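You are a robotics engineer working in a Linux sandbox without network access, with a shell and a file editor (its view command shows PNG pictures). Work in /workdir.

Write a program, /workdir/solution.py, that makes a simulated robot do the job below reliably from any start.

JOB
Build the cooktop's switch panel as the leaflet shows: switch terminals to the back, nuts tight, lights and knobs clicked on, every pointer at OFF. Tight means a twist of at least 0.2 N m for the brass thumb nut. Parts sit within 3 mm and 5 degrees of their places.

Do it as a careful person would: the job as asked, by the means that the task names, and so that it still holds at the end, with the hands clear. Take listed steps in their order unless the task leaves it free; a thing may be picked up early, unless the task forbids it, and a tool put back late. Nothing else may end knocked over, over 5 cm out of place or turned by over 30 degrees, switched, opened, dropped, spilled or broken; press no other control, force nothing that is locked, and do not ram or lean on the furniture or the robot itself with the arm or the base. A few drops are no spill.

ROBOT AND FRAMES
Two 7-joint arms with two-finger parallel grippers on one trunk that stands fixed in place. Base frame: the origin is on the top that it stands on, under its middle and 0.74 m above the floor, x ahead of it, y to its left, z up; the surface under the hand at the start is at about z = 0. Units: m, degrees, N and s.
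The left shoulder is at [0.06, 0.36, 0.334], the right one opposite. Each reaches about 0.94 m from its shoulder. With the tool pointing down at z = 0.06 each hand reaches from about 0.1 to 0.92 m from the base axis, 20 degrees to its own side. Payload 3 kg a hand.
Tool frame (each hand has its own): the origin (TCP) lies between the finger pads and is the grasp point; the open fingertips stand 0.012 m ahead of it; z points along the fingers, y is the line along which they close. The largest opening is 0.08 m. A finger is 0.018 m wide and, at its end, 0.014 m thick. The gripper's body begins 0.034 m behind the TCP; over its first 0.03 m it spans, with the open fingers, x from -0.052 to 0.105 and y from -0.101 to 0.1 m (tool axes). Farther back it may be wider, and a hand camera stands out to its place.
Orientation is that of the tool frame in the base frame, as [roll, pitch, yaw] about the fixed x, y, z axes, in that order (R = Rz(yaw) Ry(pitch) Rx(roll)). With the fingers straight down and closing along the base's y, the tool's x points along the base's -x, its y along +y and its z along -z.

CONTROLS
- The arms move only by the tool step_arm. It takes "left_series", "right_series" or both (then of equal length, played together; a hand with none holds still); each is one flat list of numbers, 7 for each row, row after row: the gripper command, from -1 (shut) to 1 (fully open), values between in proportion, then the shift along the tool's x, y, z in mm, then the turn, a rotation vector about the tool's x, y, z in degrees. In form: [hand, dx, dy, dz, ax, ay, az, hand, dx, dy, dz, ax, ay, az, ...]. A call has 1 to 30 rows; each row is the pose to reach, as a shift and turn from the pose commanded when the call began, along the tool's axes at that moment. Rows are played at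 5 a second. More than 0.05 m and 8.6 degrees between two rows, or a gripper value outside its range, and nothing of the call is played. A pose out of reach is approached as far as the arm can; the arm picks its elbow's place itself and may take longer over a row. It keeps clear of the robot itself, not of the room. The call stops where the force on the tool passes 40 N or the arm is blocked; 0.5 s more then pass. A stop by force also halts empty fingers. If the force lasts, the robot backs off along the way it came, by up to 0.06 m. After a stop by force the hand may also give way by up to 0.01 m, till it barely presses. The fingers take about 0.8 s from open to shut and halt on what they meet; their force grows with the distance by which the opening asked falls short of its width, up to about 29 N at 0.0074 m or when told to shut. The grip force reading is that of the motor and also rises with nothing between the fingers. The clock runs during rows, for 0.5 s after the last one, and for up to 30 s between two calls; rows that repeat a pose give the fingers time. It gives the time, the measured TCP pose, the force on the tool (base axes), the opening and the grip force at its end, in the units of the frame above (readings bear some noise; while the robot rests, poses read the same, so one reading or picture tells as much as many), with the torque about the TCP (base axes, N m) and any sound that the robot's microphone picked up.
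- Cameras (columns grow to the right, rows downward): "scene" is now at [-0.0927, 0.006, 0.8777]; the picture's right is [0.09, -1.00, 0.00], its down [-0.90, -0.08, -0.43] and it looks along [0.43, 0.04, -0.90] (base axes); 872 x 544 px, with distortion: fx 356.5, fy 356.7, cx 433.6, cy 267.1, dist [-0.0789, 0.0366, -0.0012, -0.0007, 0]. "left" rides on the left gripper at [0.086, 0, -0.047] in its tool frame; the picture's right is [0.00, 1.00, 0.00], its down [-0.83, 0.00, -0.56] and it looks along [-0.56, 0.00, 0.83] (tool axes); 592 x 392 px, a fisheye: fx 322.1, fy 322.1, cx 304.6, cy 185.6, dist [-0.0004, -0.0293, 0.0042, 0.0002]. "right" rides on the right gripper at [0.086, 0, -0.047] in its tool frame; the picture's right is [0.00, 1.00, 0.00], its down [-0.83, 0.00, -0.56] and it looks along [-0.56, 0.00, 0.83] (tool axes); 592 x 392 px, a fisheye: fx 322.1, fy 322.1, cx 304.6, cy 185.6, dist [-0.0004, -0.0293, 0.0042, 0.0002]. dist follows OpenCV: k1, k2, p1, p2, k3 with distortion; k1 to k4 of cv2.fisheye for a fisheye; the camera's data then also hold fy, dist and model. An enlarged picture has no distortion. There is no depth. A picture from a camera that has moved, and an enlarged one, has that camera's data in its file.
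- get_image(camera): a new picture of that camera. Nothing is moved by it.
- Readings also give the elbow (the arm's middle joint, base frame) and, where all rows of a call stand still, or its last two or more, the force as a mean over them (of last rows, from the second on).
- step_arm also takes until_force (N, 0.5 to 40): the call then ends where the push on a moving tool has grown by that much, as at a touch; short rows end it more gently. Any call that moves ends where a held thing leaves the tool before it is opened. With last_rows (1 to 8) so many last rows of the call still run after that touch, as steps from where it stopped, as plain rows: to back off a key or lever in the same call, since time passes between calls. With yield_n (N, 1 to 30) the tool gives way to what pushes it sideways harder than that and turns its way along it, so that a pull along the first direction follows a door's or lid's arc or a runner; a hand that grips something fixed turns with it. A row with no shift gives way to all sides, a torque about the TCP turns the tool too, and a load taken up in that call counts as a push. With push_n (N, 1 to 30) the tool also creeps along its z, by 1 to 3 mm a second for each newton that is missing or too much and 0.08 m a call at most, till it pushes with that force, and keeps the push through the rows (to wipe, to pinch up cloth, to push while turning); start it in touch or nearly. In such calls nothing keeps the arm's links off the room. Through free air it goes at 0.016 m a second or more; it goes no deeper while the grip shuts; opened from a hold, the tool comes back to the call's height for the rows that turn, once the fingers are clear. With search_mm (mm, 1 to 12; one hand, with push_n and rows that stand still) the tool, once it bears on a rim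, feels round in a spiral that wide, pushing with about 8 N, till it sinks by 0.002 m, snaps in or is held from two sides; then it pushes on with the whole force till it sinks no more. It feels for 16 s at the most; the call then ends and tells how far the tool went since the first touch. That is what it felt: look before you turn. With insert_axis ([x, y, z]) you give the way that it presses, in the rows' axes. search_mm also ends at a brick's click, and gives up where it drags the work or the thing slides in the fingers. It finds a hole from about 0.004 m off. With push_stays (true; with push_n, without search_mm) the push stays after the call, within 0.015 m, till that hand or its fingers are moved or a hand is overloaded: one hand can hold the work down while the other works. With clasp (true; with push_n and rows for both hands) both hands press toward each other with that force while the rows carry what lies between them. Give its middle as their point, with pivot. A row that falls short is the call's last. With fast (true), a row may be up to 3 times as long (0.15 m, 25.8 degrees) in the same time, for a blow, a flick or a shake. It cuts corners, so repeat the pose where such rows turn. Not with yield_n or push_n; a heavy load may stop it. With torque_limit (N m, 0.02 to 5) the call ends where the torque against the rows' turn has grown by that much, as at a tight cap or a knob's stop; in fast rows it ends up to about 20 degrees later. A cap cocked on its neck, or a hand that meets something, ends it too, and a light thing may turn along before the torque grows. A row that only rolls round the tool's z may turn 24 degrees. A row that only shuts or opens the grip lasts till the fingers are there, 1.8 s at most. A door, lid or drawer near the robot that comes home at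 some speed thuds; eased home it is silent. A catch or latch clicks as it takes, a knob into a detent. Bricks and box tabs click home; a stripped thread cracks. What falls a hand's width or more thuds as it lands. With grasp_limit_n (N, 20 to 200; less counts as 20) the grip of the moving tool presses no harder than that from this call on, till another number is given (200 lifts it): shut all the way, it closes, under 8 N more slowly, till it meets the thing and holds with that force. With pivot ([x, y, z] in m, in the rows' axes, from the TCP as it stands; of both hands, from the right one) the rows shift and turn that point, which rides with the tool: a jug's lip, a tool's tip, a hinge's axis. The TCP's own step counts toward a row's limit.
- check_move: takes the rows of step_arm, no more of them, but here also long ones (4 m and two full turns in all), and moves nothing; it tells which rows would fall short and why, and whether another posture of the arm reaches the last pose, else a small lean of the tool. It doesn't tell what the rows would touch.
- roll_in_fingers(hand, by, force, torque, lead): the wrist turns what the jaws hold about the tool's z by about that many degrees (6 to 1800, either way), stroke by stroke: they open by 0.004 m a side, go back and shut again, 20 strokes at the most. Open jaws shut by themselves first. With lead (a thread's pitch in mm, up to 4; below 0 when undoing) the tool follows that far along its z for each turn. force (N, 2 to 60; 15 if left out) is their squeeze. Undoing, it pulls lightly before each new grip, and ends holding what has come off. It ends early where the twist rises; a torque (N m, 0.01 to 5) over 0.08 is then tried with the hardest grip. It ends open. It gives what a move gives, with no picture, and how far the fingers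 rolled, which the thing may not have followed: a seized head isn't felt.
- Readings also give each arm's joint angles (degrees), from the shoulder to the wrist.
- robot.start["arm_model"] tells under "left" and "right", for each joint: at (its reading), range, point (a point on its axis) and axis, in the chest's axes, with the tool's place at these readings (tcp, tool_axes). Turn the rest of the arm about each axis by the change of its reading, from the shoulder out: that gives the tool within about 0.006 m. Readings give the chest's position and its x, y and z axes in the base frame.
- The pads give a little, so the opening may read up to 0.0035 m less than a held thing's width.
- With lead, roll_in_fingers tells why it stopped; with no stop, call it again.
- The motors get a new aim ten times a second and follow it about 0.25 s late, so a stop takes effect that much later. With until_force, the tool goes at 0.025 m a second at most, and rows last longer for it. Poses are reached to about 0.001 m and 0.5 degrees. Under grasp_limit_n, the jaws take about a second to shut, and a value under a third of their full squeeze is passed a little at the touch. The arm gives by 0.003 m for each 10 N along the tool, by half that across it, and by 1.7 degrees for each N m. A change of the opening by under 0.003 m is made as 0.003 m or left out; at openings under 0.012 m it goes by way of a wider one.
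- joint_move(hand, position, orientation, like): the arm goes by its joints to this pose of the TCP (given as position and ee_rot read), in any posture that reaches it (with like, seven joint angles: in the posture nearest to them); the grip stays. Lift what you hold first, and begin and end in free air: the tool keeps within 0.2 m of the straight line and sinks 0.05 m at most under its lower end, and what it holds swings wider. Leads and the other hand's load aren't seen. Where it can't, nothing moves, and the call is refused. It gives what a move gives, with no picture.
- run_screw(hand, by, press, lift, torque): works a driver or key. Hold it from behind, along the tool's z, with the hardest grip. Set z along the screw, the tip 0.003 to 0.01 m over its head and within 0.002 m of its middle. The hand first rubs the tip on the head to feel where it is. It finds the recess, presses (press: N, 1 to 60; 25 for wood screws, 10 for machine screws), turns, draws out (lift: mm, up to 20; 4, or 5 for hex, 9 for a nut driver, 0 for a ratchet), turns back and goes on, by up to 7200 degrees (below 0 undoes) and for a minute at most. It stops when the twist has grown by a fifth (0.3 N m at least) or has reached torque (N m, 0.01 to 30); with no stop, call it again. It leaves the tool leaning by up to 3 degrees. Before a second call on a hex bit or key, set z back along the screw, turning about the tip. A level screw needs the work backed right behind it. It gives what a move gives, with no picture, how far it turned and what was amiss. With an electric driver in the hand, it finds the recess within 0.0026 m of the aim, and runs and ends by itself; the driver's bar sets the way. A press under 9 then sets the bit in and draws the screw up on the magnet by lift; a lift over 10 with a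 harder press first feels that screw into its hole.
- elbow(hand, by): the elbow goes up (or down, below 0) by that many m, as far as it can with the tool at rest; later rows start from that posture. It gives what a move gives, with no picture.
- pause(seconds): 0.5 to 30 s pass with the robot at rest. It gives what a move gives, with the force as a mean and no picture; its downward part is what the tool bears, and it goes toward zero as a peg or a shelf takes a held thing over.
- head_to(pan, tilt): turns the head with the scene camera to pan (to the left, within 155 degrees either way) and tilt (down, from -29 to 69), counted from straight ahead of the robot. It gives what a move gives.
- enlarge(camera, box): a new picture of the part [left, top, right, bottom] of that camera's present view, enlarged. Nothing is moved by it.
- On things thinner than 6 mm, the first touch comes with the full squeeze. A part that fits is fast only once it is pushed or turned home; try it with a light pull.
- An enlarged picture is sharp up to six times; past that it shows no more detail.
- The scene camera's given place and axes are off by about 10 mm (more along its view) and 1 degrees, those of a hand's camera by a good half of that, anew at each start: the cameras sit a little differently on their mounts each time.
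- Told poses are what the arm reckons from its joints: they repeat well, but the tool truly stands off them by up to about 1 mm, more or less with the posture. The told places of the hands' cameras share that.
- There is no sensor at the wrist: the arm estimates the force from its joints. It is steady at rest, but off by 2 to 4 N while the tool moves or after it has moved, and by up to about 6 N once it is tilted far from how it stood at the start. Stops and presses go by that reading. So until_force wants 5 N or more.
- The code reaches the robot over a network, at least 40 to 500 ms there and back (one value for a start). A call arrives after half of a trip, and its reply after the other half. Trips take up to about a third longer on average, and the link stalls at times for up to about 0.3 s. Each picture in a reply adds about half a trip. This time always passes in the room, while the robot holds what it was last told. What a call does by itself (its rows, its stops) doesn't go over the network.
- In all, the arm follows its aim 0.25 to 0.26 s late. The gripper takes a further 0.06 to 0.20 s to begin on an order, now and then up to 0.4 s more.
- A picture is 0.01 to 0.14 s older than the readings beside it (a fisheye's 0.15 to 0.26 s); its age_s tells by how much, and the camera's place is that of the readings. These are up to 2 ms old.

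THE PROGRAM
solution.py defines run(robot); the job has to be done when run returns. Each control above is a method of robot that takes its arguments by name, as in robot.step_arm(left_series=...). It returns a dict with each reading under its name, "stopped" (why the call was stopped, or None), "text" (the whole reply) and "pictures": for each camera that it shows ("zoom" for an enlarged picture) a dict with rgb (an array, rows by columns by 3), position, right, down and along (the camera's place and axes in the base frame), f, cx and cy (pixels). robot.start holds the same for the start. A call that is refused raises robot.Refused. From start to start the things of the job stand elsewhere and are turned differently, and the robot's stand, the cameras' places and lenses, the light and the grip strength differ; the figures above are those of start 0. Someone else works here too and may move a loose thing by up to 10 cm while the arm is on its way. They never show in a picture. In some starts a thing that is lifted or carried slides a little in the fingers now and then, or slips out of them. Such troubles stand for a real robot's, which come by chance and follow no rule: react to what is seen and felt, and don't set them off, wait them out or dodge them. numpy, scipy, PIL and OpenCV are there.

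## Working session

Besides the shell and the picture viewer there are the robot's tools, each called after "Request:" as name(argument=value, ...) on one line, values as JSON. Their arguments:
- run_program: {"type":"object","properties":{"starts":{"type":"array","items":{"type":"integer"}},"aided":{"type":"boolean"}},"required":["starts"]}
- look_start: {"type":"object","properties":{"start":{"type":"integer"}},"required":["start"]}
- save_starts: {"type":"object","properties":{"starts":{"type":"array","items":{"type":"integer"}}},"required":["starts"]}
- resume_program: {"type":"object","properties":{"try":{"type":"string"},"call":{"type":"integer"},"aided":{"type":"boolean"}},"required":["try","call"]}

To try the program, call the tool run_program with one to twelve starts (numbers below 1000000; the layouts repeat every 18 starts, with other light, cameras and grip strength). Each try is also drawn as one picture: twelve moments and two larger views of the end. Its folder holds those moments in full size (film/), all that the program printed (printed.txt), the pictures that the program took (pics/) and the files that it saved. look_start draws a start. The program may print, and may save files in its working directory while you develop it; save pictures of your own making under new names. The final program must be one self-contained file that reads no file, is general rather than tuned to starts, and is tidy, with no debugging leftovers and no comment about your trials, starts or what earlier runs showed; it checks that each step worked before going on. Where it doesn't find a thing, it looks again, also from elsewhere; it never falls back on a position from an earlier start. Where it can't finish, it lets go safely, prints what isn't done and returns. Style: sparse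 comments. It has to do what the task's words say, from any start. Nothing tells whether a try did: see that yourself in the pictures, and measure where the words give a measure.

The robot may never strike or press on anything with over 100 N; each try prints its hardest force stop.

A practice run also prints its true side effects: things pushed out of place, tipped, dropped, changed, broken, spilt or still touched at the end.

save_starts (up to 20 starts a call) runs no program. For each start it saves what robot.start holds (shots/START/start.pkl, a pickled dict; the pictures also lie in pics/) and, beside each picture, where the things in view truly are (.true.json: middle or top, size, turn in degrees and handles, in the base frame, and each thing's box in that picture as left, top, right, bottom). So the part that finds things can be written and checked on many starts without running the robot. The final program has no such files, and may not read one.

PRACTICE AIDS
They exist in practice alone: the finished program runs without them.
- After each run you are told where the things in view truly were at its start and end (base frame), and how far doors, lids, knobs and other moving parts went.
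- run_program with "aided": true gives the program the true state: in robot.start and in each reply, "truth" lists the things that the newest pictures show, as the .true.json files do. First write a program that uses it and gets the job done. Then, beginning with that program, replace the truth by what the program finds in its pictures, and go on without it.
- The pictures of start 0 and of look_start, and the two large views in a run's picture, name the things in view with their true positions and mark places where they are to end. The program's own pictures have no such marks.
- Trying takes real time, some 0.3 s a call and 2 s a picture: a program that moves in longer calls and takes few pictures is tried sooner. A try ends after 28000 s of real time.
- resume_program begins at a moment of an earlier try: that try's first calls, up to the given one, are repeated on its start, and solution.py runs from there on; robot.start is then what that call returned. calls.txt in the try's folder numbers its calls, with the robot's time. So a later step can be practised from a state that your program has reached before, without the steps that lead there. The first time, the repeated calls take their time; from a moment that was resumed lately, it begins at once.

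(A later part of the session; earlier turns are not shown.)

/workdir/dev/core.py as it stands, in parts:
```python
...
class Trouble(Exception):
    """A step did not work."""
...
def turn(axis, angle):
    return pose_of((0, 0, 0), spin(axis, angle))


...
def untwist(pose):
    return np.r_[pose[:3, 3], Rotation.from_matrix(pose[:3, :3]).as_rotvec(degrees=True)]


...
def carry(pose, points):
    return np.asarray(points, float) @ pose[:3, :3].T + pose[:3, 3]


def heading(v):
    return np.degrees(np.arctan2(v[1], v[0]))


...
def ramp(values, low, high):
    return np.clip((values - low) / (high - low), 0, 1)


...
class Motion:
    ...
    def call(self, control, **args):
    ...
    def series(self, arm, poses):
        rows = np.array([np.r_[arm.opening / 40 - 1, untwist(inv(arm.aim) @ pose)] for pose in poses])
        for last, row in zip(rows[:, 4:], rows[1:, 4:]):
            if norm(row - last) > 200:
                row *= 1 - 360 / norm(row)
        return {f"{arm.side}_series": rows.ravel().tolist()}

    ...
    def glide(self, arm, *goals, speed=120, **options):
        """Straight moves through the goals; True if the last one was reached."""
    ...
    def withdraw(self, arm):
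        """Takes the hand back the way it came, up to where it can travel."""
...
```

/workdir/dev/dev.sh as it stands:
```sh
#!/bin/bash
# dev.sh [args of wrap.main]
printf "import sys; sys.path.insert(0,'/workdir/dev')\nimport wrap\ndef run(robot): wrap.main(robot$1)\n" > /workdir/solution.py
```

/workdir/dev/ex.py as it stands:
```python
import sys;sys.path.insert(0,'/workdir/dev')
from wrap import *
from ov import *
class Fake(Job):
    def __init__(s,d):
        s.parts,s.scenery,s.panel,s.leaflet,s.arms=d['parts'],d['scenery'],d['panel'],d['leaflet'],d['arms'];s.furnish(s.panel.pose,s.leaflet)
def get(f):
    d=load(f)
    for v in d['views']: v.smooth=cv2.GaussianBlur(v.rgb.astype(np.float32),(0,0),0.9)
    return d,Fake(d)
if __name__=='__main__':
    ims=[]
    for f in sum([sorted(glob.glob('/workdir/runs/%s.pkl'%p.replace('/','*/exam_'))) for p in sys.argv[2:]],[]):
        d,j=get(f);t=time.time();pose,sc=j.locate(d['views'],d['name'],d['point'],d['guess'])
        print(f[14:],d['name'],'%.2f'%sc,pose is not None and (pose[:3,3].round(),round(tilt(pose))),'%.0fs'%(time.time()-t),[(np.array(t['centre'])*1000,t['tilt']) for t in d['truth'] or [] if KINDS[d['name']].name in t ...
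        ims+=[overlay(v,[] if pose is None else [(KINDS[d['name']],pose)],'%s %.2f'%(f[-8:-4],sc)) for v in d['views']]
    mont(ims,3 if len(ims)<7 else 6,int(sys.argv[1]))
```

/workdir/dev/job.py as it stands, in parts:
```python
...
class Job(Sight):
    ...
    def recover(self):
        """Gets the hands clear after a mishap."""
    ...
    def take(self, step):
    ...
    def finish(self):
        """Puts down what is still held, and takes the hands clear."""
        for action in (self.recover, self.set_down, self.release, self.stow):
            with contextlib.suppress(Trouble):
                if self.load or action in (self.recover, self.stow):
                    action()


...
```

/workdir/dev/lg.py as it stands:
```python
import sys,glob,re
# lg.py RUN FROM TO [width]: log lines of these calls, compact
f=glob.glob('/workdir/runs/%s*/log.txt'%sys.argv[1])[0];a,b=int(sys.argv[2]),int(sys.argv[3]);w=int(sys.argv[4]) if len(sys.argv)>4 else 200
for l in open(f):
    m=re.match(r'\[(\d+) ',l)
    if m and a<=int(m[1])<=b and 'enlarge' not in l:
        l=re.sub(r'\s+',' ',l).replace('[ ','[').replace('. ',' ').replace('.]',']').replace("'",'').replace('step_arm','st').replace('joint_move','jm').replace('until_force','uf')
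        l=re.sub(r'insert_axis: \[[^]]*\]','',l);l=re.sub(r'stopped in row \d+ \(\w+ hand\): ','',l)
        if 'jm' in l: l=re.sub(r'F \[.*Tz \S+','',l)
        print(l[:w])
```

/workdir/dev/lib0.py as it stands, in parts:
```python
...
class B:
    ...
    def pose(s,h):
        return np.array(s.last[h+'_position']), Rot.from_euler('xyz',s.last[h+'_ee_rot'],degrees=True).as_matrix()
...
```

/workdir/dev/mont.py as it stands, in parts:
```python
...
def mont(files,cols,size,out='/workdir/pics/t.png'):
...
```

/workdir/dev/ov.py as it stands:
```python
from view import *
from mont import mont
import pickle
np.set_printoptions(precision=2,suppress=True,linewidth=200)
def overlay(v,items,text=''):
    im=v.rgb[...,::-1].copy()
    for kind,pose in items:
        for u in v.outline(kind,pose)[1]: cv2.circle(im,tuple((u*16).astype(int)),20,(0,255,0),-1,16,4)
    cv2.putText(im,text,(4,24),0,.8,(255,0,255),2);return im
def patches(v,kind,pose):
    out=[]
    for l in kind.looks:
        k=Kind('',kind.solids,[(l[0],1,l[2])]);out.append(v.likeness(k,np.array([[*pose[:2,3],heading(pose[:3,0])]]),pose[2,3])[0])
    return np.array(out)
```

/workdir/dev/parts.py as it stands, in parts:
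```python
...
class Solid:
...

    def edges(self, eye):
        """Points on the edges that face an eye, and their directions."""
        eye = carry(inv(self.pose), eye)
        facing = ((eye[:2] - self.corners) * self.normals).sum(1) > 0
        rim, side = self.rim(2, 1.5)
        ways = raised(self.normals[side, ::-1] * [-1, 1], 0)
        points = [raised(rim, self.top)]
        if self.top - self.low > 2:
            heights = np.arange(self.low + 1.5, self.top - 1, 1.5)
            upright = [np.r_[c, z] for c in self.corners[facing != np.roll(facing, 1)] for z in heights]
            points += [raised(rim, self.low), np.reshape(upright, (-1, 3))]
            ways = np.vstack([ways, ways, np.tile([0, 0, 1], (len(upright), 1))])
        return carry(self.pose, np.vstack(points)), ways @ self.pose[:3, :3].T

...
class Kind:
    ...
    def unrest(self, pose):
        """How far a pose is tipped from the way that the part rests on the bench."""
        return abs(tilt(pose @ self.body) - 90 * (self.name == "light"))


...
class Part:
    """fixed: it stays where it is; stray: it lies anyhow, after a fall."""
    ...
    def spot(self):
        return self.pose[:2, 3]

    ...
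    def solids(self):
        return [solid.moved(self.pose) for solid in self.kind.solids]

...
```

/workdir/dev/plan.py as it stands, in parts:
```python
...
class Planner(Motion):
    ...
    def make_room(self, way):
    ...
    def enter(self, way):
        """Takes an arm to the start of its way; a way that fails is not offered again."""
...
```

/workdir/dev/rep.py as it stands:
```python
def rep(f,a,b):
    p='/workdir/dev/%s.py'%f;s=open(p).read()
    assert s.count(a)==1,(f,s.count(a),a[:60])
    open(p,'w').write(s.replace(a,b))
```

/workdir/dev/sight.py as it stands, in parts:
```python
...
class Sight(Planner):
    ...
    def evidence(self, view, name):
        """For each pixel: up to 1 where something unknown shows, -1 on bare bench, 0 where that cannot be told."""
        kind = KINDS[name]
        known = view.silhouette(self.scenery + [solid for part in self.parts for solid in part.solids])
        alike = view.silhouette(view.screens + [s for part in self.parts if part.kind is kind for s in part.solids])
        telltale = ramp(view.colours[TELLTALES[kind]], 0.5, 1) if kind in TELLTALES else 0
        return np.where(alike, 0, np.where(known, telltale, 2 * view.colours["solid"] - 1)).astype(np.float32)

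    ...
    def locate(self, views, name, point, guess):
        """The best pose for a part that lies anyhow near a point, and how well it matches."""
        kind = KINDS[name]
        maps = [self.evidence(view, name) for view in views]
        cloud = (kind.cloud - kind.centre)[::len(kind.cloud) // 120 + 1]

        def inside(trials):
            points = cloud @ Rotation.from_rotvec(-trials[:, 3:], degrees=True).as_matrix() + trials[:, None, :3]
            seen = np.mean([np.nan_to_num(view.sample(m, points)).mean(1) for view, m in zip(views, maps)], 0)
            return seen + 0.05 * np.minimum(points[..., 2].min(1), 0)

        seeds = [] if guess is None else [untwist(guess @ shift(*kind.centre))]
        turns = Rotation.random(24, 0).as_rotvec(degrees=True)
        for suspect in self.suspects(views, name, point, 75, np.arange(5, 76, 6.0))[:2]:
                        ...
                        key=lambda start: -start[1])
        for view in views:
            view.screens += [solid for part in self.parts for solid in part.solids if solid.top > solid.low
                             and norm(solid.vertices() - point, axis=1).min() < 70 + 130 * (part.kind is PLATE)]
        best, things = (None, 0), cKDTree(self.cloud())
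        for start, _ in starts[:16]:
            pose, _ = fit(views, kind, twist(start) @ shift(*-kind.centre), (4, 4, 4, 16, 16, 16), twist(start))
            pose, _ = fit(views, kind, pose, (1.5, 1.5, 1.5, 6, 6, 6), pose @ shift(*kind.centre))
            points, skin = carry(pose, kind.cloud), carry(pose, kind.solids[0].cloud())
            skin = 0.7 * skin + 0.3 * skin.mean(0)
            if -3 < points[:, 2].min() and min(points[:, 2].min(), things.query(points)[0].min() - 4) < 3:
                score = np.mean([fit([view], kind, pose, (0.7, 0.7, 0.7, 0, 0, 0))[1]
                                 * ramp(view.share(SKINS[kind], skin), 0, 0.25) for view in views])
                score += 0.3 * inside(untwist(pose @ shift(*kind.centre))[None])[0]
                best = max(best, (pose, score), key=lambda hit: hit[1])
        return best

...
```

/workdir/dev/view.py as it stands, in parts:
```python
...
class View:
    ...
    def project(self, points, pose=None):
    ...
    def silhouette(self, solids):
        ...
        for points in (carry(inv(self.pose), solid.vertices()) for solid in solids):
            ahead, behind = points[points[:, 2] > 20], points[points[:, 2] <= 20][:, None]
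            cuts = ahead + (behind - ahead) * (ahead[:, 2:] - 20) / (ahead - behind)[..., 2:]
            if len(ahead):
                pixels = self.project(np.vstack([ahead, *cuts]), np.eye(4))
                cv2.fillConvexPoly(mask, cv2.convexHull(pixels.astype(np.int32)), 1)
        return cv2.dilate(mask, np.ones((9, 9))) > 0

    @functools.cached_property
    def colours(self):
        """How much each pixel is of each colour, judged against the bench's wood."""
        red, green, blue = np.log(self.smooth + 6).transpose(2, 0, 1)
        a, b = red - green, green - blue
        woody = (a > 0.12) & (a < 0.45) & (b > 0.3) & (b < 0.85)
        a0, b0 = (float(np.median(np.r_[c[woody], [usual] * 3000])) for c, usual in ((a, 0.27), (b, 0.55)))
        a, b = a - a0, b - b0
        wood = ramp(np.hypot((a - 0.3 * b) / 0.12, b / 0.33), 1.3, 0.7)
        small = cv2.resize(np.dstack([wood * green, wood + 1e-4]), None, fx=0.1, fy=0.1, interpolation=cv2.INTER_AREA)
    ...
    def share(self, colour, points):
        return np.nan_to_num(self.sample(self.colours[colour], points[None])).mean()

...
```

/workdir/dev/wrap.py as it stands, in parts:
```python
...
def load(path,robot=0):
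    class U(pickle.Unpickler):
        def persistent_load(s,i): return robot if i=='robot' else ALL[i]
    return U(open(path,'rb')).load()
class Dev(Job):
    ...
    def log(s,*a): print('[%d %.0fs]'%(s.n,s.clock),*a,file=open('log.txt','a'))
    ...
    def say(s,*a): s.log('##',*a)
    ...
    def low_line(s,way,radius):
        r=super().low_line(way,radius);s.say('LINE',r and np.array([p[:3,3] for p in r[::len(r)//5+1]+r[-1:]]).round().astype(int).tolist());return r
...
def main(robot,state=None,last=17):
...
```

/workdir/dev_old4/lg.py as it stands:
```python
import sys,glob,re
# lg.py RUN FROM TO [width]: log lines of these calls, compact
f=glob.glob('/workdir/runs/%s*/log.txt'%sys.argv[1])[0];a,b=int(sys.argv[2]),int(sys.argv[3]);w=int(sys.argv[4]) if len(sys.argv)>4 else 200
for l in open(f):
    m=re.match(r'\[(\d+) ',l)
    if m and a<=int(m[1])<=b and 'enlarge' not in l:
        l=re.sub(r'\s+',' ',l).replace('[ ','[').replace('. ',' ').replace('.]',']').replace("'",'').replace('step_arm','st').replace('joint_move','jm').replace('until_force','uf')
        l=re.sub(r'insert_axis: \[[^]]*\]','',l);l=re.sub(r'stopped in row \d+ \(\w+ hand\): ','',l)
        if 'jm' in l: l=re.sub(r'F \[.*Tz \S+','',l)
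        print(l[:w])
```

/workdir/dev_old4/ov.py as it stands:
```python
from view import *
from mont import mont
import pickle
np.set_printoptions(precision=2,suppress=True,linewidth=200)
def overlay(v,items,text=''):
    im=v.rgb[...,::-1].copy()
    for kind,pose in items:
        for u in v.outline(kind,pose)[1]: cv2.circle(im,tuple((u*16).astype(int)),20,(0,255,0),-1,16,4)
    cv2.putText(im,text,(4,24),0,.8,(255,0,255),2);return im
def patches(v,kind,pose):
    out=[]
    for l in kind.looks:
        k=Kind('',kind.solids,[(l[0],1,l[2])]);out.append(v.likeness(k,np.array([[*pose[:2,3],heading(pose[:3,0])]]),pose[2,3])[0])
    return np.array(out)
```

```bash
cd /workdir; cat > /tmp/a.py <<'E'
import sys;sys.path.insert(0,'/workdir/dev')
from ex import *
ims=[]
d,j=get('/workdir/runs/037_start1/exam_0415.pkl');p0,_=j.locate(d['views'],d['name'],d['point'],d['guess'])
F=sorted(glob.glob('/workdir/runs/037_start1/exam_0*.pkl'))
for f in [F[8],F[-1]]:
    d,j=get(f);print(f,[t for t in d['truth'] if 'red' in t['name']])
    if f==F[-1]: p0,_=j.locate(d['views'],d['name'],d['point'],d['guess'])
    for v in d['views']:
        im=overlay(v,[(LIGHT,p0)]);u=v.project(p0[:3,3]).astype(int);ims.append(im[max(u[1]-70,0):u[1]+70,max(u[0]-70,0):u[0]+70].copy());print(v.pose[:3,3].round(),untwist(inv(v.told)@v.pose).round(1))
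mont(ims,6,200)
E
python /tmp/a.py; python dev/lg.py 037_start1 415 424 150
```

```text
/workdir/runs/037_start1/exam_0422.pkl [{'name': 'red pilot light', 'centre': [0.441, 0.192, 0.006], 'size': [0.013, 0.013, 0.024], 'yaw': 12.0, 'tilt': 79, 'foot_top_z': [-0.004, 0.016]}]
[330. 258. 175.] [ 1.8 -2.8 -4.8 -0.6  0.4 -0.2]
[551. 126. 175.] [ 1.8 -2.8 -4.8 -0.6  0.4 -0.2]
[553. 255. 175.] [ 1.8 -2.8 -4.8 -0.6  0.4 -0.2]
/workdir/runs/037_start1/exam_0518.pkl [{'name': 'red pilot light', 'centre': [0.429, 0.197, 0.007], 'size': [0.013, 0.013, 0.024], 'yaw': 149.0, 'tilt': 92, 'foot_top_z': [-0.001, 0.015]}]
[310. 251. 175.] [ 1.8 -2.8 -4.8 -0.6  0.4 -0.2]
[532. 119. 174.] [ 1.8 -2.8 -4.8 -0.6  0.4 -0.2]
[534. 248. 174.] [ 1.8 -2.8 -4.8 -0.6  0.4 -0.2]
[415 1189s] ## LOCATE red light [440 192 3] 3 0.85 (array([440., 190., 7]), tilt 79) 4s [([0.441, 0.192, 0.006], 79), ([0.423, 0.484, 0.007], 92)] 
[415 1189s] ## NOTE 
[415 1189s] ## NOTE 
[415 1189s] ## NOTE 
[415 1189s] ## RECOVER no way was found to take a red light 
[415 1189s] ## SEARCH red light [439.86 190.3 6.76] 
[416 1195s] pause {seconds: 0.5} 
[416 1195s] ## CHECKPOINT 7 call 416 04:09:39 
[417 1199s] jm l [414.7 207 144.8] gap 80.1  J[23 -7 2 166 9 10 -14] 
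[419 1205s] jm l [466.1 177.1 144.6] gap 80.1  J[24 7 0 139 -2 46 -184] 
[421 1207s] jm l [466.5 207.3 144.5] gap 80.1  J[22 4 -3 144 14 41 -143] 
[422 1207s] ## LOCATE red light [441 192 3] 3 0.54 (array([435., 189., 12]), tilt 124) 4s [([0.441, 0.192, 0.006], 79), ([0.423, 0.484, 0.007], 92)] 
[423 1214s] jm l [406.5 183.7 236.7] gap 80.1  J[29 -24 -2 162 -2 32 -178] 
```

View /workdir/pics/t.png

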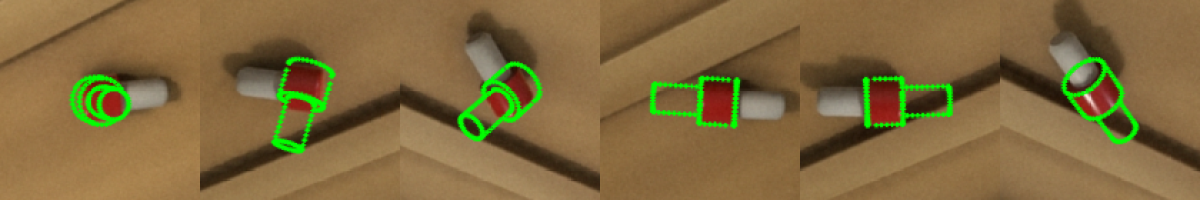

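```bash
cd /workdir; cat > /tmp/e.py <<'E'
import sys;sys.path.insert(0,'/workdir/dev')
from rep import rep
rep('parts','''    def edges(self, eye):''','''    def filling(self):
        points = self.cloud()
        inward = points.mean(0) - points
        return points + np.vstack([np.clip(inward, -1.5, 1.5)[::2], 0.5 * inward[1::2]]).take(
            np.argsort(np.r_[0:len(points):2, 1:len(points):2]), 0)

    def edges(self, eye):''')
rep('parts','''        return points + np.vstack([np.clip(inward, -1.5, 1.5)[::2], 0.5 * inward[1::2]]).take(
            np.argsort(np.r_[0:len(points):2, 1:len(points):2]), 0)
''','''        return np.vstack([points + np.clip(inward, -1.5, 1.5), (points + 0.5 * inward)[::2]])
''')
rep('sight','''        cloud = (kind.cloud - kind.centre)[::len(kind.cloud) // 120 + 1]
''','''        cloud = np.vstack([solid.filling() for solid in kind.solids if solid.top > solid.low]) - kind.centre
        cloud = cloud[::len(cloud) // 150 + 1]
''')
rep('sight','''            points, skin = carry(pose, kind.cloud), carry(pose, kind.solids[0].cloud())
            skin = 0.7 * skin + 0.3 * skin.mean(0)
''','''            points, skin = carry(pose, kind.cloud), carry(pose, kind.solids[0].filling())
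''')
rep('sight','''                                 * ramp(view.share(SKINS[kind], skin), 0, 0.25) for view in views])
''','''                                 * ramp(view.share(SKINS[kind], skin), 0, 0.25)
                                 * view.explained(m, Part(kind, pose).solids) for view, m in zip(views, maps)])
''')
rep('view','''    @functools.cached_property
''','''    def explained(self, evidence, solids):
        """How much of the evidence at and next to some solids they cover."""
        covered = self.silhouette(solids)
        near = cv2.distanceTransform(np.uint8(~covered), cv2.DIST_L2, 3) < 0.4 * np.sqrt(covered.sum())
        return (evidence[covered].clip(0).sum() + 1) / (evidence[near].clip(0).sum() + 2)

    @functools.cached_property
''')
E
python /tmp/e.py; python dev/ex.py 210 '037_start0/05*' '037_start1/04*' | cut -c1-150 | awk '{print $2,$3,$4,$5,$6,$7,$8,$9,$10,$11,$12}' | head -50
```

```text
orange light 1.06 (array([505., 238., 7.]), 94) 5s [(array([504., 239., 7.]),
orange light 0.00 False 0s []     
orange light 1.08 (array([505., 238., 7.]), 91) 5s [(array([504., 239., 7.]),
orange light 1.02 (array([504., 238., 6.]), 93) 4s [(array([504., 239., 7.]),
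orange light 1.05 (array([504., 238., 6.]), 92) 4s [(array([504., 239., 7.]),
orange light 1.12 (array([505., 238., 7.]), 92) 5s [(array([504., 239., 7.]),
orange light 1.02 (array([505., 238., 7.]), 86) 5s [(array([504., 239., 7.]),
red light 1.00 (array([440., 190., 7.]), 78) 5s [(array([441., 192., 6.]),
red light 0.98 (array([440., 190., 7.]), 79) 5s [(array([441., 192., 6.]),
red light 1.00 (array([440., 190., 7.]), 79) 5s [(array([441., 192., 6.]),
red light 1.02 (array([440., 190., 7.]), 79) 5s [(array([441., 192., 6.]),
red light 1.05 (array([440., 190., 7.]), 78) 5s [(array([441., 192., 6.]),
red light 1.02 (array([440., 190., 7.]), 79) 5s [(array([441., 192., 6.]),
red light 1.11 (array([429., 195., 7.]), 92) 5s [(array([429., 197., 7.]),
red light 1.09 (array([428., 195., 7.]), 93) 5s [(array([429., 197., 7.]),
red light 1.09 (array([428., 195., 7.]), 93) 5s [(array([429., 197., 7.]),
red light 1.10 (array([429., 195., 7.]), 92) 5s [(array([429., 197., 7.]),
red light 1.09 (array([428., 195., 7.]), 93) 5s [(array([429., 197., 7.]),
red light 1.07 (array([428., 195., 7.]), 93) 5s [(array([429., 197., 7.]),
```

```bash
cd /workdir; cat > /tmp/e.py <<'E'
import sys;sys.path.insert(0,'/workdir/dev')
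from rep import rep
rep('sight','''            pose = pose @ turn("z", heading(pose[2]))
''','''            pose = pose @ turn("z", heading(pose[2]))
        if kind is LIGHT and kind.unrest(pose) < 30:
            kind, pose = LYING_LIGHT, pose @ inv(LYING)
''')
rep('job','self.lost[part.name] = pose','self.lost[part.name] = pose @ part.kind.body')
rep('wrap','''    def checkpoint(s''','''    inject=None
    def bring(s,way):
        if s.inject is None or s.load.staging is not None or s.load.part.stray: return super().bring(way)
        f,s.inject=s.inject,None;arm=way.arm;s.make_room(way)
        line=s.low_line(way,20)
        if not line: s.withdraw(arm);s.enter(way);line=[arm.aim]*3;f=1
        k=max(int(len(line)*f)-2,1);arm.retreat=[]
        if k>1: s.glide(arm,*line[:k-1])
        a=s.series(arm,(line[k-1:]+line[-1:]*3)[:4]);r=np.reshape(a[arm.side+'_series'],(-1,7));r[:,0]=(arm.gap+7)/40-1;arm.opening=arm.gap+7
        s.call('step_arm',**{arm.side+'_series':r.ravel().tolist()});arm.aim=arm.pose;s.say('INJECTED',s.load.part.name,arm.pose[:3,3].round())
        raise Trouble('injected')
    def checkpoint(s''')
rep('wrap','''def main(robot,state=None,last=17):''','''def main(robot,state=None,last=17,drops=(),seed=0):''')
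rep('wrap','''    try:
        for i in range(j.index,last):
            j.do(STEPS[i]);j.checkpoint(i+1)
    except Exception as e: j.say(traceback.format_exc());print('FAILED',repr(e))
''','''    R=np.random.default_rng(seed+int(abs(j.panel.spot[1])))
    for i in range(j.index,last):
        try:
            j.troubles=0;j.inject=R.uniform(.15,1) if i in drops else None
            j.do(STEPS[i]);j.checkpoint(i+1)
        except Exception as e:
            j.say(traceback.format_exc());print('FAILED',i,repr(e));j.lost={}
            if j.load or not drops: break
            j.troubles=0;j.recover()
    if last==17: j.troubles=0;j.finish()
''')
rep('wrap','s.troubles>10','s.troubles>6')
rep('wrap','min(views,6)','min(views,4)')
E
python /tmp/e.py; dev/dev.sh ",drops=(0,3,5,7,9,11,13,15)"; cat > dev/ev.sh <<'E'
#!/bin/bash
# ev.sh RUN [pattern] [width]: the events of a run
for f in /workdir/runs/$1*/log.txt; do echo "== $f"; grep -E "${2:-RECOVER|LOCATE|INJECT|SEARCH|Error|stray}" $f | sed -E 's/  */ /g; s/\[ /[/g; s/\.([] ,])/\1/g; s/array//g; s/## //; s/np.float64//g' | cut -c1-${3:-150}; done
E
chmod +x dev/ev.sh
```

```text
(no output)
```

Request:
run_program(starts=[8,12], aided=true)

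```text
start 8: the program crashed; ended at 33 s after 70 calls; force stops 0; side effects: none; picture: runs/038_start8/film.png
truly, at the start (base frame, m): brown burner switch middle [0.169, -0.105, 0.026], turned -104.0 degrees; white burner switch middle [0.25, 0.005, 0.026], turned 178.0 degrees; brown burner switch middle [0.381, 0.023, 0.026], turned -82.0 degrees; white burner switch middle [0.253, 0.101, 0.026], turned -88.0 degrees; dial plate middle [0.443, -0.272, 0.018], turned -98.0 degrees; dial ring middle [0.178, -0.319, 0.005], turned -111.0 degrees; dial ring middle [0.479, -0.557, 0.005], turned -49.0 degrees; dial ring middle [0.146, -0.68, 0.005], turned 92.0 degrees; brass thumb nut middle [0.272, -0.69, 0.008], turned -109.0 degrees; brass thumb nut middle [0.456, -0.739, 0.008], turned -107.0 degrees; red pilot light middle [0.529, 0.092, 0.006], turned -22.0 degrees; orange pilot light middle [0.507, -0.022, 0.007], turned 9.0 degrees; burner knob middle [0.409, -0.525, 0.012], turned -58.0 degrees; burner knob middle [0.565, -0.503, 0.012], turned -122.0 degrees; burner knob middle [0.659, -0.494, 0.012], turned 71.0 degrees; burner knob middle [0.396, -0.674, 0.012], turned -91.0 degrees
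truly, at the end (base frame, m): brown burner switch middle [0.169, -0.105, 0.026], turned -104.0 degrees; white burner switch middle [0.25, 0.005, 0.026], turned 178.0 degrees; brown burner switch middle [0.381, 0.023, 0.026], turned -82.0 degrees; white burner switch middle [0.253, 0.101, 0.026], turned -88.0 degrees; dial plate middle [0.443, -0.272, 0.018], turned -98.0 degrees; dial ring middle [0.178, -0.319, 0.005], turned -111.0 degrees; dial ring middle [0.479, -0.557, 0.005], turned -49.0 degrees; dial ring middle [0.125, -0.492, 0.005], turned 46.0 degrees; dial ring middle [0.146, -0.68, 0.005], turned 92.0 degrees; brass thumb nut middle [0.272, -0.69, 0.008], turned -109.0 degrees; brass thumb nut middle [0.456, -0.739, 0.008], turned -107.0 degrees; red pilot light middle [0.529, 0.092, 0.006], turned -22.0 degrees; orange pilot light middle [0.507, -0.022, 0.007], turned 9.0 degrees; burner knob middle [0.409, -0.525, 0.012], turned -58.0 degrees; burner knob middle [0.565, -0.503, 0.012], turned -122.0 degrees; burner knob middle [0.659, -0.494, 0.012], turned 71.0 degrees
Traceback (most recent call last):
  File "solution.py", line 3, in run
    def run(robot): wrap.main(robot,drops=(0,3,5,7,9,11,13,15))
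                    ~~~~~~~~~^^^^^^^^^^^^^^^^^^^^^^^^^^^^^^^^^^
  File "/workdir/dev/wrap.py", line 103, in main
    else: j.begin();j.checkpoint(0)
          ~~~~~~~^^
  File "/workdir/dev/job.py", line 478, in begin
    unseen = self.orient()
  File "/workdir/dev/sight.py", line 183, in orient
    self.prepare(arms[0])
    ~~~~~~~~~~~~^^^^^^^^^
  File "/workdir/dev/wrap.py", line 66, in prepare
    new=arm.side not in s.panels;super().prepare(arm,part)
                                 ~~~~~~~~~~~~~~~^^^^^^^^^^
  File "/workdir/dev/sight.py", line 149, in prepare
    raise Trouble(f"the {arm.side} camera could not be calibrated")
core.Trouble: the left camera could not be calibrated

start 12: the program ran to its end; ended at 1966 s after 941 calls; force stops 0; side effects: none; picture: runs/038_start12/film.png
truly, at the start (base frame, m): brown burner switch middle [0.188, 0.278, 0.026], turned -103.0 degrees; white burner switch middle [0.303, 0.364, 0.026], turned -72.0 degrees; brown burner switch middle [0.388, 0.321, 0.026], turned -86.0 degrees; white burner switch middle [0.309, 0.433, 0.026], turned -103.0 degrees; dial plate middle [0.423, 0.035, 0.018], turned -90.0 degrees; dial ring middle [0.236, -0.326, 0.005], turned 49.0 degrees; dial ring middle [0.553, -0.331, 0.005], turned -111.0 degrees; dial ring middle [0.117, -0.057, 0.005], turned -133.0 degrees; dial ring middle [0.199, -0.233, 0.005], turned 170.0 degrees; brass thumb nut middle [0.304, -0.355, 0.008], turned 109.0 degrees; brass thumb nut middle [0.371, -0.438, 0.008], turned 92.0 degrees; red pilot light middle [0.498, 0.204, 0.007], turned -31.0 degrees; orange pilot light middle [0.514, 0.102, 0.007], turned -122.0 degrees; burner knob middle [0.436, -0.198, 0.012], turned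 -5.0 degrees; burner knob middle [0.404, -0.284, 0.012], turned -103.0 degrees; burner knob middle [0.532, -0.07, 0.012], turned 67.0 degrees
truly, at the end (base frame, m): brown burner switch middle [0.307, 0.002, 0.041], turned -90.0 degrees; white burner switch middle [0.417, 0.165, 0.027], turned 96.0 degrees; brown burner switch middle [0.307, 0.134, 0.041], turned -90.0 degrees; white burner switch middle [0.307, 0.069, 0.041], turned -90.0 degrees; dial plate middle [0.351, 0.047, 0.02], turned -90.0 degrees; dial ring middle [0.236, -0.326, 0.005], turned 49.0 degrees; dial ring middle [0.553, -0.331, 0.005], turned -111.0 degrees; dial ring middle [0.117, -0.057, 0.005], turned -133.0 degrees; dial ring middle [0.199, -0.233, 0.005], turned 170.0 degrees; brass thumb nut middle [0.303, 0.187, 0.052], turned 18.0 degrees; brass thumb nut middle [0.42, 0.124, 0.013], turned 92.0 degrees; red pilot light middle [0.19, 0.157, 0.007], turned -91.0 degrees; orange pilot light middle [0.514, 0.102, 0.007], turned -122.0 degrees; burner knob middle [0.436, -0.198, 0.012], turned -5.0 degrees; burner knob middle [0.404, -0.284, 0.012], turned -103.0 degrees; burner knob middle [0.532, -0.07, 0.012], turned 67.0 degrees
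Trying again: injected.
Trying again: injected.
FAILED 3 LookupError('no white switch was found')
Trying again: a part slipped out of the fingers.
FAILED 4 LookupError('no plate was found')
Trying again: injected.
Trying again: no way was found to take the nut.
Trying again: no way was found to take the nut.
Trying again: no way was found to take the nut.
Trying again: no way was found to take the nut.
FAILED 6 LookupError('no nut was found')
Trying again: joint_move was refused: it found no way there; nothing moved.
Trying again: joint_move was refused: it found no way there; nothing moved.
Trying again: joint_move was refused: it found no way there; nothing moved.
Trying again: joint_move was refused: it found no way there; nothing moved.
Trying again: joint_move was refused: it found no way there; nothing moved.
Trying again: joint_move was refused: it found no way there; nothing moved.
Trying again: joint_move was refused: it found no way there; nothing moved.
FAILED 7 LookupError('too many troubles')
done at 1965.9 []
```

```bash
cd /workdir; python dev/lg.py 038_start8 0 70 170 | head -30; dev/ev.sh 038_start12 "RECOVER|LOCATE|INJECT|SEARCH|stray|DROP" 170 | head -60
```

```text
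[1 3s] jm l [200.7 385.3 544.9] gap 79.9  J[-10 -62 -0 132 0 120 0] 
[2 5s] jm r [200.8 -384.4 545.4] gap 79.9  J[-10 -62 0 132 -0 120 0] 
[3 6s] head_to {pan: -10, tilt: 62} 
[4 6s] get_image {camera: scene} 
[12 12s] jm r [198.3 -876.2 518.1] gap 79.9  J[-74 -12 -1 108 -0 72 0] 
[13 15s] jm l [457.1 145.4 536.2] gap 79.9  J[27 -11 0 99 2 102 10] 
[14 17s] jm l [349.5 -286.8 280.8] gap 79.9  J[65 40 0 66 3 84 20] 
[15 17s] get_image {camera: left} 
[17 20s] jm l [337.6 -206.7 202.1] gap 79.9  J[59 25 3 104 9 56 57] 
[18 20s] REFUSED jm was refused: it found no way there; nothing moved [315.9 -309.82 123.33] [75 43 -10 89 22 47 99] [array([337.6, -206.7, 202.1]), array([198.8, -875.7,
[19 22s] jm l [330.6 -260.4 162.7] gap 79.9  J[68 34 -4 96 16 52 78] 
[19 22s] REFUSED jm was refused: it found no way there; nothing moved [315.9 -309.82 123.33] [75 43 -10 89 22 47 99] [array([330.6, -260.4, 162.7]), array([198.5, -875.8,
[20 23s] jm l [324.4 -285.7 142.9] gap 79.9  J[70 38 -5 92 17 50 89] 
[20 23s] REFUSED jm was refused: it found no way there; nothing moved [315.9 -309.82 123.33] [75 43 -10 89 22 47 99] [array([324.4, -285.7, 142.9]), array([198.7, -875.7,
[21 24s] jm l [320.8 -298.7 134 ] gap 79.9  J[71 40 -6 90 18 49 95] 
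[21 24s] REFUSED jm was refused: it found no way there; nothing moved [315.9 -309.82 123.33] [75 43 -10 89 22 47 99] [array([320.8, -298.7, 134 ]), array([198.7, -875.7, 
[21 24s] REFUSED jm was refused: it found no way there; nothing moved [315.9 -309.82 123.33] [75 43 -10 89 22 47 99] [array([320.8, -298.7, 134 ]), array([198.7, -875.7, 
[22 26s] jm l [318.5 -303.4 128.5] gap 79.9  J[74 41 -8 90 20 48 97] 
[22 26s] REFUSED jm was refused: it found no way there; nothing moved [315.9 -309.82 123.33] [75 43 -10 89 22 47 99] [array([318.5, -303.4, 128.5]), array([198.8, -875.7,
[22 26s] REFUSED jm was refused: it found no way there; nothing moved [317.41 -306.73 126.3 ] [75 42 -9 89 21 48 98] [array([318.5, -303.4, 128.5]), array([198.8, -875.7,
[22 26s] REFUSED jm was refused: it found no way there; nothing moved [318.16 -305.19 127.82] [74 42 -8 89 20 48 98] [array([318.5, -303.4, 128.5]), array([198.8, -875.7,
[22 26s] REFUSED jm was refused: it found no way there; nothing moved [190.88 -905.38 405.76] [13 -12 -88 108 0 72 0] [array([318.5, -303.4, 128.5]), array([198.8, -875.7
[22 26s] REFUSED jm was refused: it found no way there; nothing moved [186 -890.08 484.63] [-30 -12 -45 108 -0 72 0] [array([318.5, -303.4, 128.5]), array([198.8, -875.7,
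[22 26s] REFUSED jm was refused: it found no way there; nothing moved [190.43 -881.39 508.95] [-52 -12 -23 108 -0 72 0] [array([318.5, -303.4, 128.5]), array([198.8, -875
[22 26s] REFUSED jm was refused: it found no way there; nothing moved [194.34 -878.09 515.53] [-63 -12 -12 108 -0 72 0] [array([318.5, -303.4, 128.5]), array([198.8, -875
[22 26s] REFUSED jm was refused: it found no way there; nothing moved [190.88 -905.38 405.76] [13 -12 -88 108 0 72 0] [array([318.5, -303.4, 128.5]), array([198.8, -875.7
[22 26s] REFUSED jm was refused: it found no way there; nothing moved [186 -890.08 484.63] [-30 -12 -45 108 -0 72 0] [array([318.5, -303.4, 128.5]), array([198.8, -875.7,
[22 26s] REFUSED jm was refused: it found no way there; nothing moved [190.43 -881.39 508.95] [-52 -12 -23 108 -0 72 0] [array([318.5, -303.4, 128.5]), array([198.8, -875
[22 26s] REFUSED jm was refused: it found no way there; nothing moved [194.34 -878.09 515.53] [-63 -12 -12 108 -0 72 0] [array([318.5, -303.4, 128.5]), array([198.8, -875
[22 26s] REFUSED jm was refused: it found no way there; nothing moved [190.73 -905.26 406.96] [12 -12 -87 108 0 72 0] [array([318.5, -303.4, 128.5]), array([198.8, -875.7
== /workdir/runs/038_start12/log.txt
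[64 109s] INJECTED brown switch [381 232 86]
[64 109s] RECOVER injected
[66 111s] SEARCH brown switch [381.07 231.41 62.8 ]
[74 124s] LOCATE brown switch [386 232 35] 3 0.71 (([386, 287, 1]), 'tilt 2') 6s []
[153 254s] INJECTED white switch [374 131 59]
[153 254s] RECOVER injected
[155 257s] SEARCH white switch [373.88 131.35 36.1 ]
[163 271s] LOCATE white switch [378 132 25] 3 0.51 (([364, 140, 39]), 'tilt 136') 7s [([0.389, 0.142, 0.021], 126)]
[171 294s] LOCATE white switch [375 145 10] 3 0.52 (([362, 140, 40]), 'tilt 133') 7s [([0.389, 0.142, 0.021], 126)]
[204 382s] RECOVER no white switch was found
[216 398s] DROP a part slipped out of the fingers None None [([198.3, 876 , 518.2]), ([304.4, 34.9, 88.4])]
[216 398s] RECOVER a part slipped out of the fingers
[218 403s] SEARCH plate [304.38 34.92 75 ]
[226 415s] LOCATE plate [304 35 31] 3 0.00 False 1s [([0.351, 0.047, 0.02], 40)]
[237 438s] LOCATE plate [390 137 10] 3 0.00 False 10s [([0.351, 0.047, 0.02], 40)]
[245 465s] LOCATE plate [366 -97 10] 3 0.04 (([375, -79, 36]), 'tilt 101') 11s [([0.351, 0.047, 0.02], 40)]
[251 489s] LOCATE plate [366 -53 10] 3 0.03 (([390, -57, 38]), 'tilt 68') 11s [([0.351, 0.047, 0.02], 40)]
[268 527s] LOCATE plate [405 173 10] 3 0.06 (([382, 146, 37]), 'tilt 86') 9s [([0.351, 0.047, 0.02], 40)]
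[274 546s] LOCATE plate [253 489 10] 3 0.00 False 0s [([0.351, 0.047, 0.02], 40)]
[281 563s] LOCATE plate [210 -413 10] 3 0.00 False 0s [([0.351, 0.047, 0.02], 40)]
[303 620s] RECOVER no plate was found
[317 647s] INJECTED nut [328 169 87]
[317 647s] RECOVER injected
[319 649s] SEARCH nut [328.29 168.5 71.5 ]
[327 662s] LOCATE nut [328 168 32] 3 0.17 (([400, 184, 30]), 'tilt 77') 4s [([0.42, 0.124, 0.013], 90)]
[335 680s] LOCATE nut [424 125 10] 3 0.00 False 4s [([0.42, 0.124, 0.013], 90)]
[341 698s] LOCATE nut [408 177 10] 3 0.00 False 4s [([0.42, 0.124, 0.013], 90)]
[347 715s] LOCATE nut [364 165 10] 3 0.00 False 4s [([0.42, 0.124, 0.013], 90)]
[358 741s] LOCATE nut [367 79 10] 3 0.98 (([412, 124, 13]), 'tilt 91') 6s [([0.42, 0.124, 0.013], 90)]
[358 741s] RECOVER no way was found to take the nut
[358 741s] SEARCH nut [412.21 124.38 13.38]
[365 760s] LOCATE nut [420 125 5] 3 0.00 False 4s [([0.42, 0.124, 0.013], 90)]
[373 780s] LOCATE nut [366 -77 10] 3 0.07 (([375, -78, 33]), 'tilt 117') 5s [([0.42, 0.124, 0.013], 90)]
[379 797s] LOCATE nut [398 181 10] 3 0.23 (([391, 145, 35]), 'tilt 97') 4s [([0.42, 0.124, 0.013], 90)]
[387 818s] LOCATE nut [368 13 10] 3 0.11 (([375, -67, 33]), 'tilt 117') 4s [([0.42, 0.124, 0.013], 90)]
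[393 834s] LOCATE nut [368 79 10] 3 0.97 (([412, 124, 13]), 'tilt 91') 6s [([0.42, 0.124, 0.013], 90)]
[393 834s] RECOVER no way was found to take the nut
[393 834s] SEARCH nut [412.16 124.32 13.47]
[400 854s] LOCATE nut [420 125 5] 3 0.41 (([404, 174, 25]), 'tilt 52') 4s [([0.42, 0.124, 0.013], 90)]
[408 874s] LOCATE nut [366 -51 10] 3 0.10 (([378, -75, 38]), 'tilt 117') 5s [([0.42, 0.124, 0.013], 90)]
[414 891s] LOCATE nut [398 181 10] 3 0.00 False 4s [([0.42, 0.124, 0.013], 90)]
[420 909s] LOCATE nut [366 7 10] 3 0.12 (([375, -68, 33]), 'tilt 117') 4s [([0.42, 0.124, 0.013], 90)]
[433 940s] LOCATE nut [366 191 10] 3 0.00 False 4s [([0.42, 0.124, 0.013], 90)]
[443 966s] LOCATE nut [368 81 10] 3 0.99 (([412, 124, 13]), 'tilt 91') 6s [([0.42, 0.124, 0.013], 90)]
[443 966s] RECOVER no way was found to take the nut
[443 966s] SEARCH nut [412.13 124.13 13.25]
[450 986s] LOCATE nut [420 124 5] 3 0.40 (([403, 174, 26]), 'tilt 50') 5s [([0.42, 0.124, 0.013], 90)]
[458 1006s] LOCATE nut [366 -53 10] 3 0.08 (([378, -75, 38]), 'tilt 117') 5s [([0.42, 0.124, 0.013], 90)]
[464 1022s] LOCATE nut [396 183 10] 3 0.00 False 4s [([0.42, 0.124, 0.013], 90)]
[470 1040s] LOCATE nut [366 9 10] 3 0.12 (([375, -68, 33]), 'tilt 117') 5s [([0.42, 0.124, 0.013], 90)]
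[478 1061s] LOCATE nut [368 81 10] 3 0.99 (([412, 124, 14]), 'tilt 91') 6s [([0.42, 0.124, 0.013], 90)]
[478 1061s] RECOVER no way was found to take the nut
[478 1061s] SEARCH nut [412.33 124.22 13.51]
[485 1080s] LOCATE nut [420 124 5] 3 0.45 (([403, 174, 26]), 'tilt 52') 4s [([0.42, 0.124, 0.013], 90)]
[496 1108s] LOCATE nut [398 183 10] 3 0.00 False 4s [([0.42, 0.124, 0.013], 90)]
[502 1124s] LOCATE nut [366 -93 10] 3 0.00 False 0s [([0.42, 0.124, 0.013], 90)]
[508 1137s] LOCATE nut [366 -47 10] 3 0.27 (([293, 0, 43]), 'tilt 127') 4s [([0.42, 0.124, 0.013], 90)]
[516 1158s] LOCATE nut [370 11 10] 3 0.00 False 4s [([0.42, 0.124, 0.013], 90)]
[532 1190s] LOCATE nut [425 125 10] 3 0.40 (([402, 174, 25]), 'tilt 48') 4s [([0.42, 0.124, 0.013], 90)]Exception ignored on flushing sys.stdout:
BrokenPipeError: [Errno 32] Broken pipe
```

```bash
cd /workdir; python dev/ex.py 330 038_start12/0163 038_start12/0226 038_start12/0365  038_start12/0327 | cut -c1-170; sed -i 's/mont(ims,3 if len(ims)<7 else 6/mont(ims,3 if len(ims)<10 else 6/' dev/ex.py; python - <<'E'
import cv2
im=cv2.imread('/workdir/pics/t.png');h=im.shape[0]//2;w=im.shape[1]//2
import numpy as np
cv2.imwrite('/workdir/pics/t.png',np.vstack([im[:h,:w],im[:h,w:],im[h:,:w],im[h:,w:]]))
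E
python dev/lg.py 038_start12 205 218 160
```

```text
038_start12/exam_0163.pkl white switch 0.51 (array([364., 140.,  39.]), 136) 8s [(array([389., 142.,  21.]), 126), (array([308., 135.,  41.]), 0), (array([308.,  68.,  41
038_start12/exam_0226.pkl plate 0.00 False 1s [(array([351.,  47.,  20.]), 40)]
038_start12/exam_0365.pkl nut 0.00 False 4s [(array([420., 124.,  13.]), 90)]
038_start12/exam_0327.pkl nut 0.17 (array([400., 184.,  30.]), 77) 5s [(array([420., 124.,  13.]), 90)]
[205 387s] jm r [425.5 34.5 102.5] gap 79.6  J[45 20 2 130 -2 30 -42] 
[207 387s] ## NOTE | plate [424 34 16] -0 sc0.83 true-est [-0.1 -0.3 -1 ] yaw 0.4 | red light [505 204 0] 156 sc0.78 | knob [533 -70 0] 158 sc0.64 | orange ligh
[209 391s] st r [425.7 34.9 103 ] gap 73.5 F [-0.7 -0.9 0.9] Tz -0.02 
[210 392s] st r [424.7 34.4 58.8] gap 73.5 F [-1.5 0.2 1 ] Tz 0.03 
[211 394s] st r {uf: 10} [424.5 34.4 29.4] gap 73.5 F [-0.1 1 1.7] Tz 0.07 
[212 396s] st r [424.5 34.3 29.4] gap 57.5 F [-0.3 1 2.2] Tz 0.16 
[213 396s] ## GRASPED plate 0.87 [0.4 -0.9 -0 -0.1] true-est [0.5 -0.3 -1 ] yaw 0.6 
[214 398s] st r [424.4 33.7 58.3] gap 57.5 F [-1.8 0.8 -1.9] Tz -0.13 
[215 398s] ## LINE [[424, 34, 59], [394, 34, 47], [364, 35, 73], [334, 35, 89], [303, 35, 89], [303, 35, 89]] 
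[216 398s] DROP a part slipped out of the fingers None None [array([198.3, 876 , 518.2]), array([304.4, 34.9, 88.4])] 
[216 398s] ## RECOVER a part slipped out of the fingers 
[217 402s] st r [304.2 35 88.1] gap 65.5 F [0.7 0.2 0.8] Tz 0.03 
[218 403s] st r [304.1 35.2 103.4] gap 65.5 F [-0.8 1 1.6] Tz -0.1 
[218 403s] ## SEARCH plate [304.38 34.92 75 ] 
```

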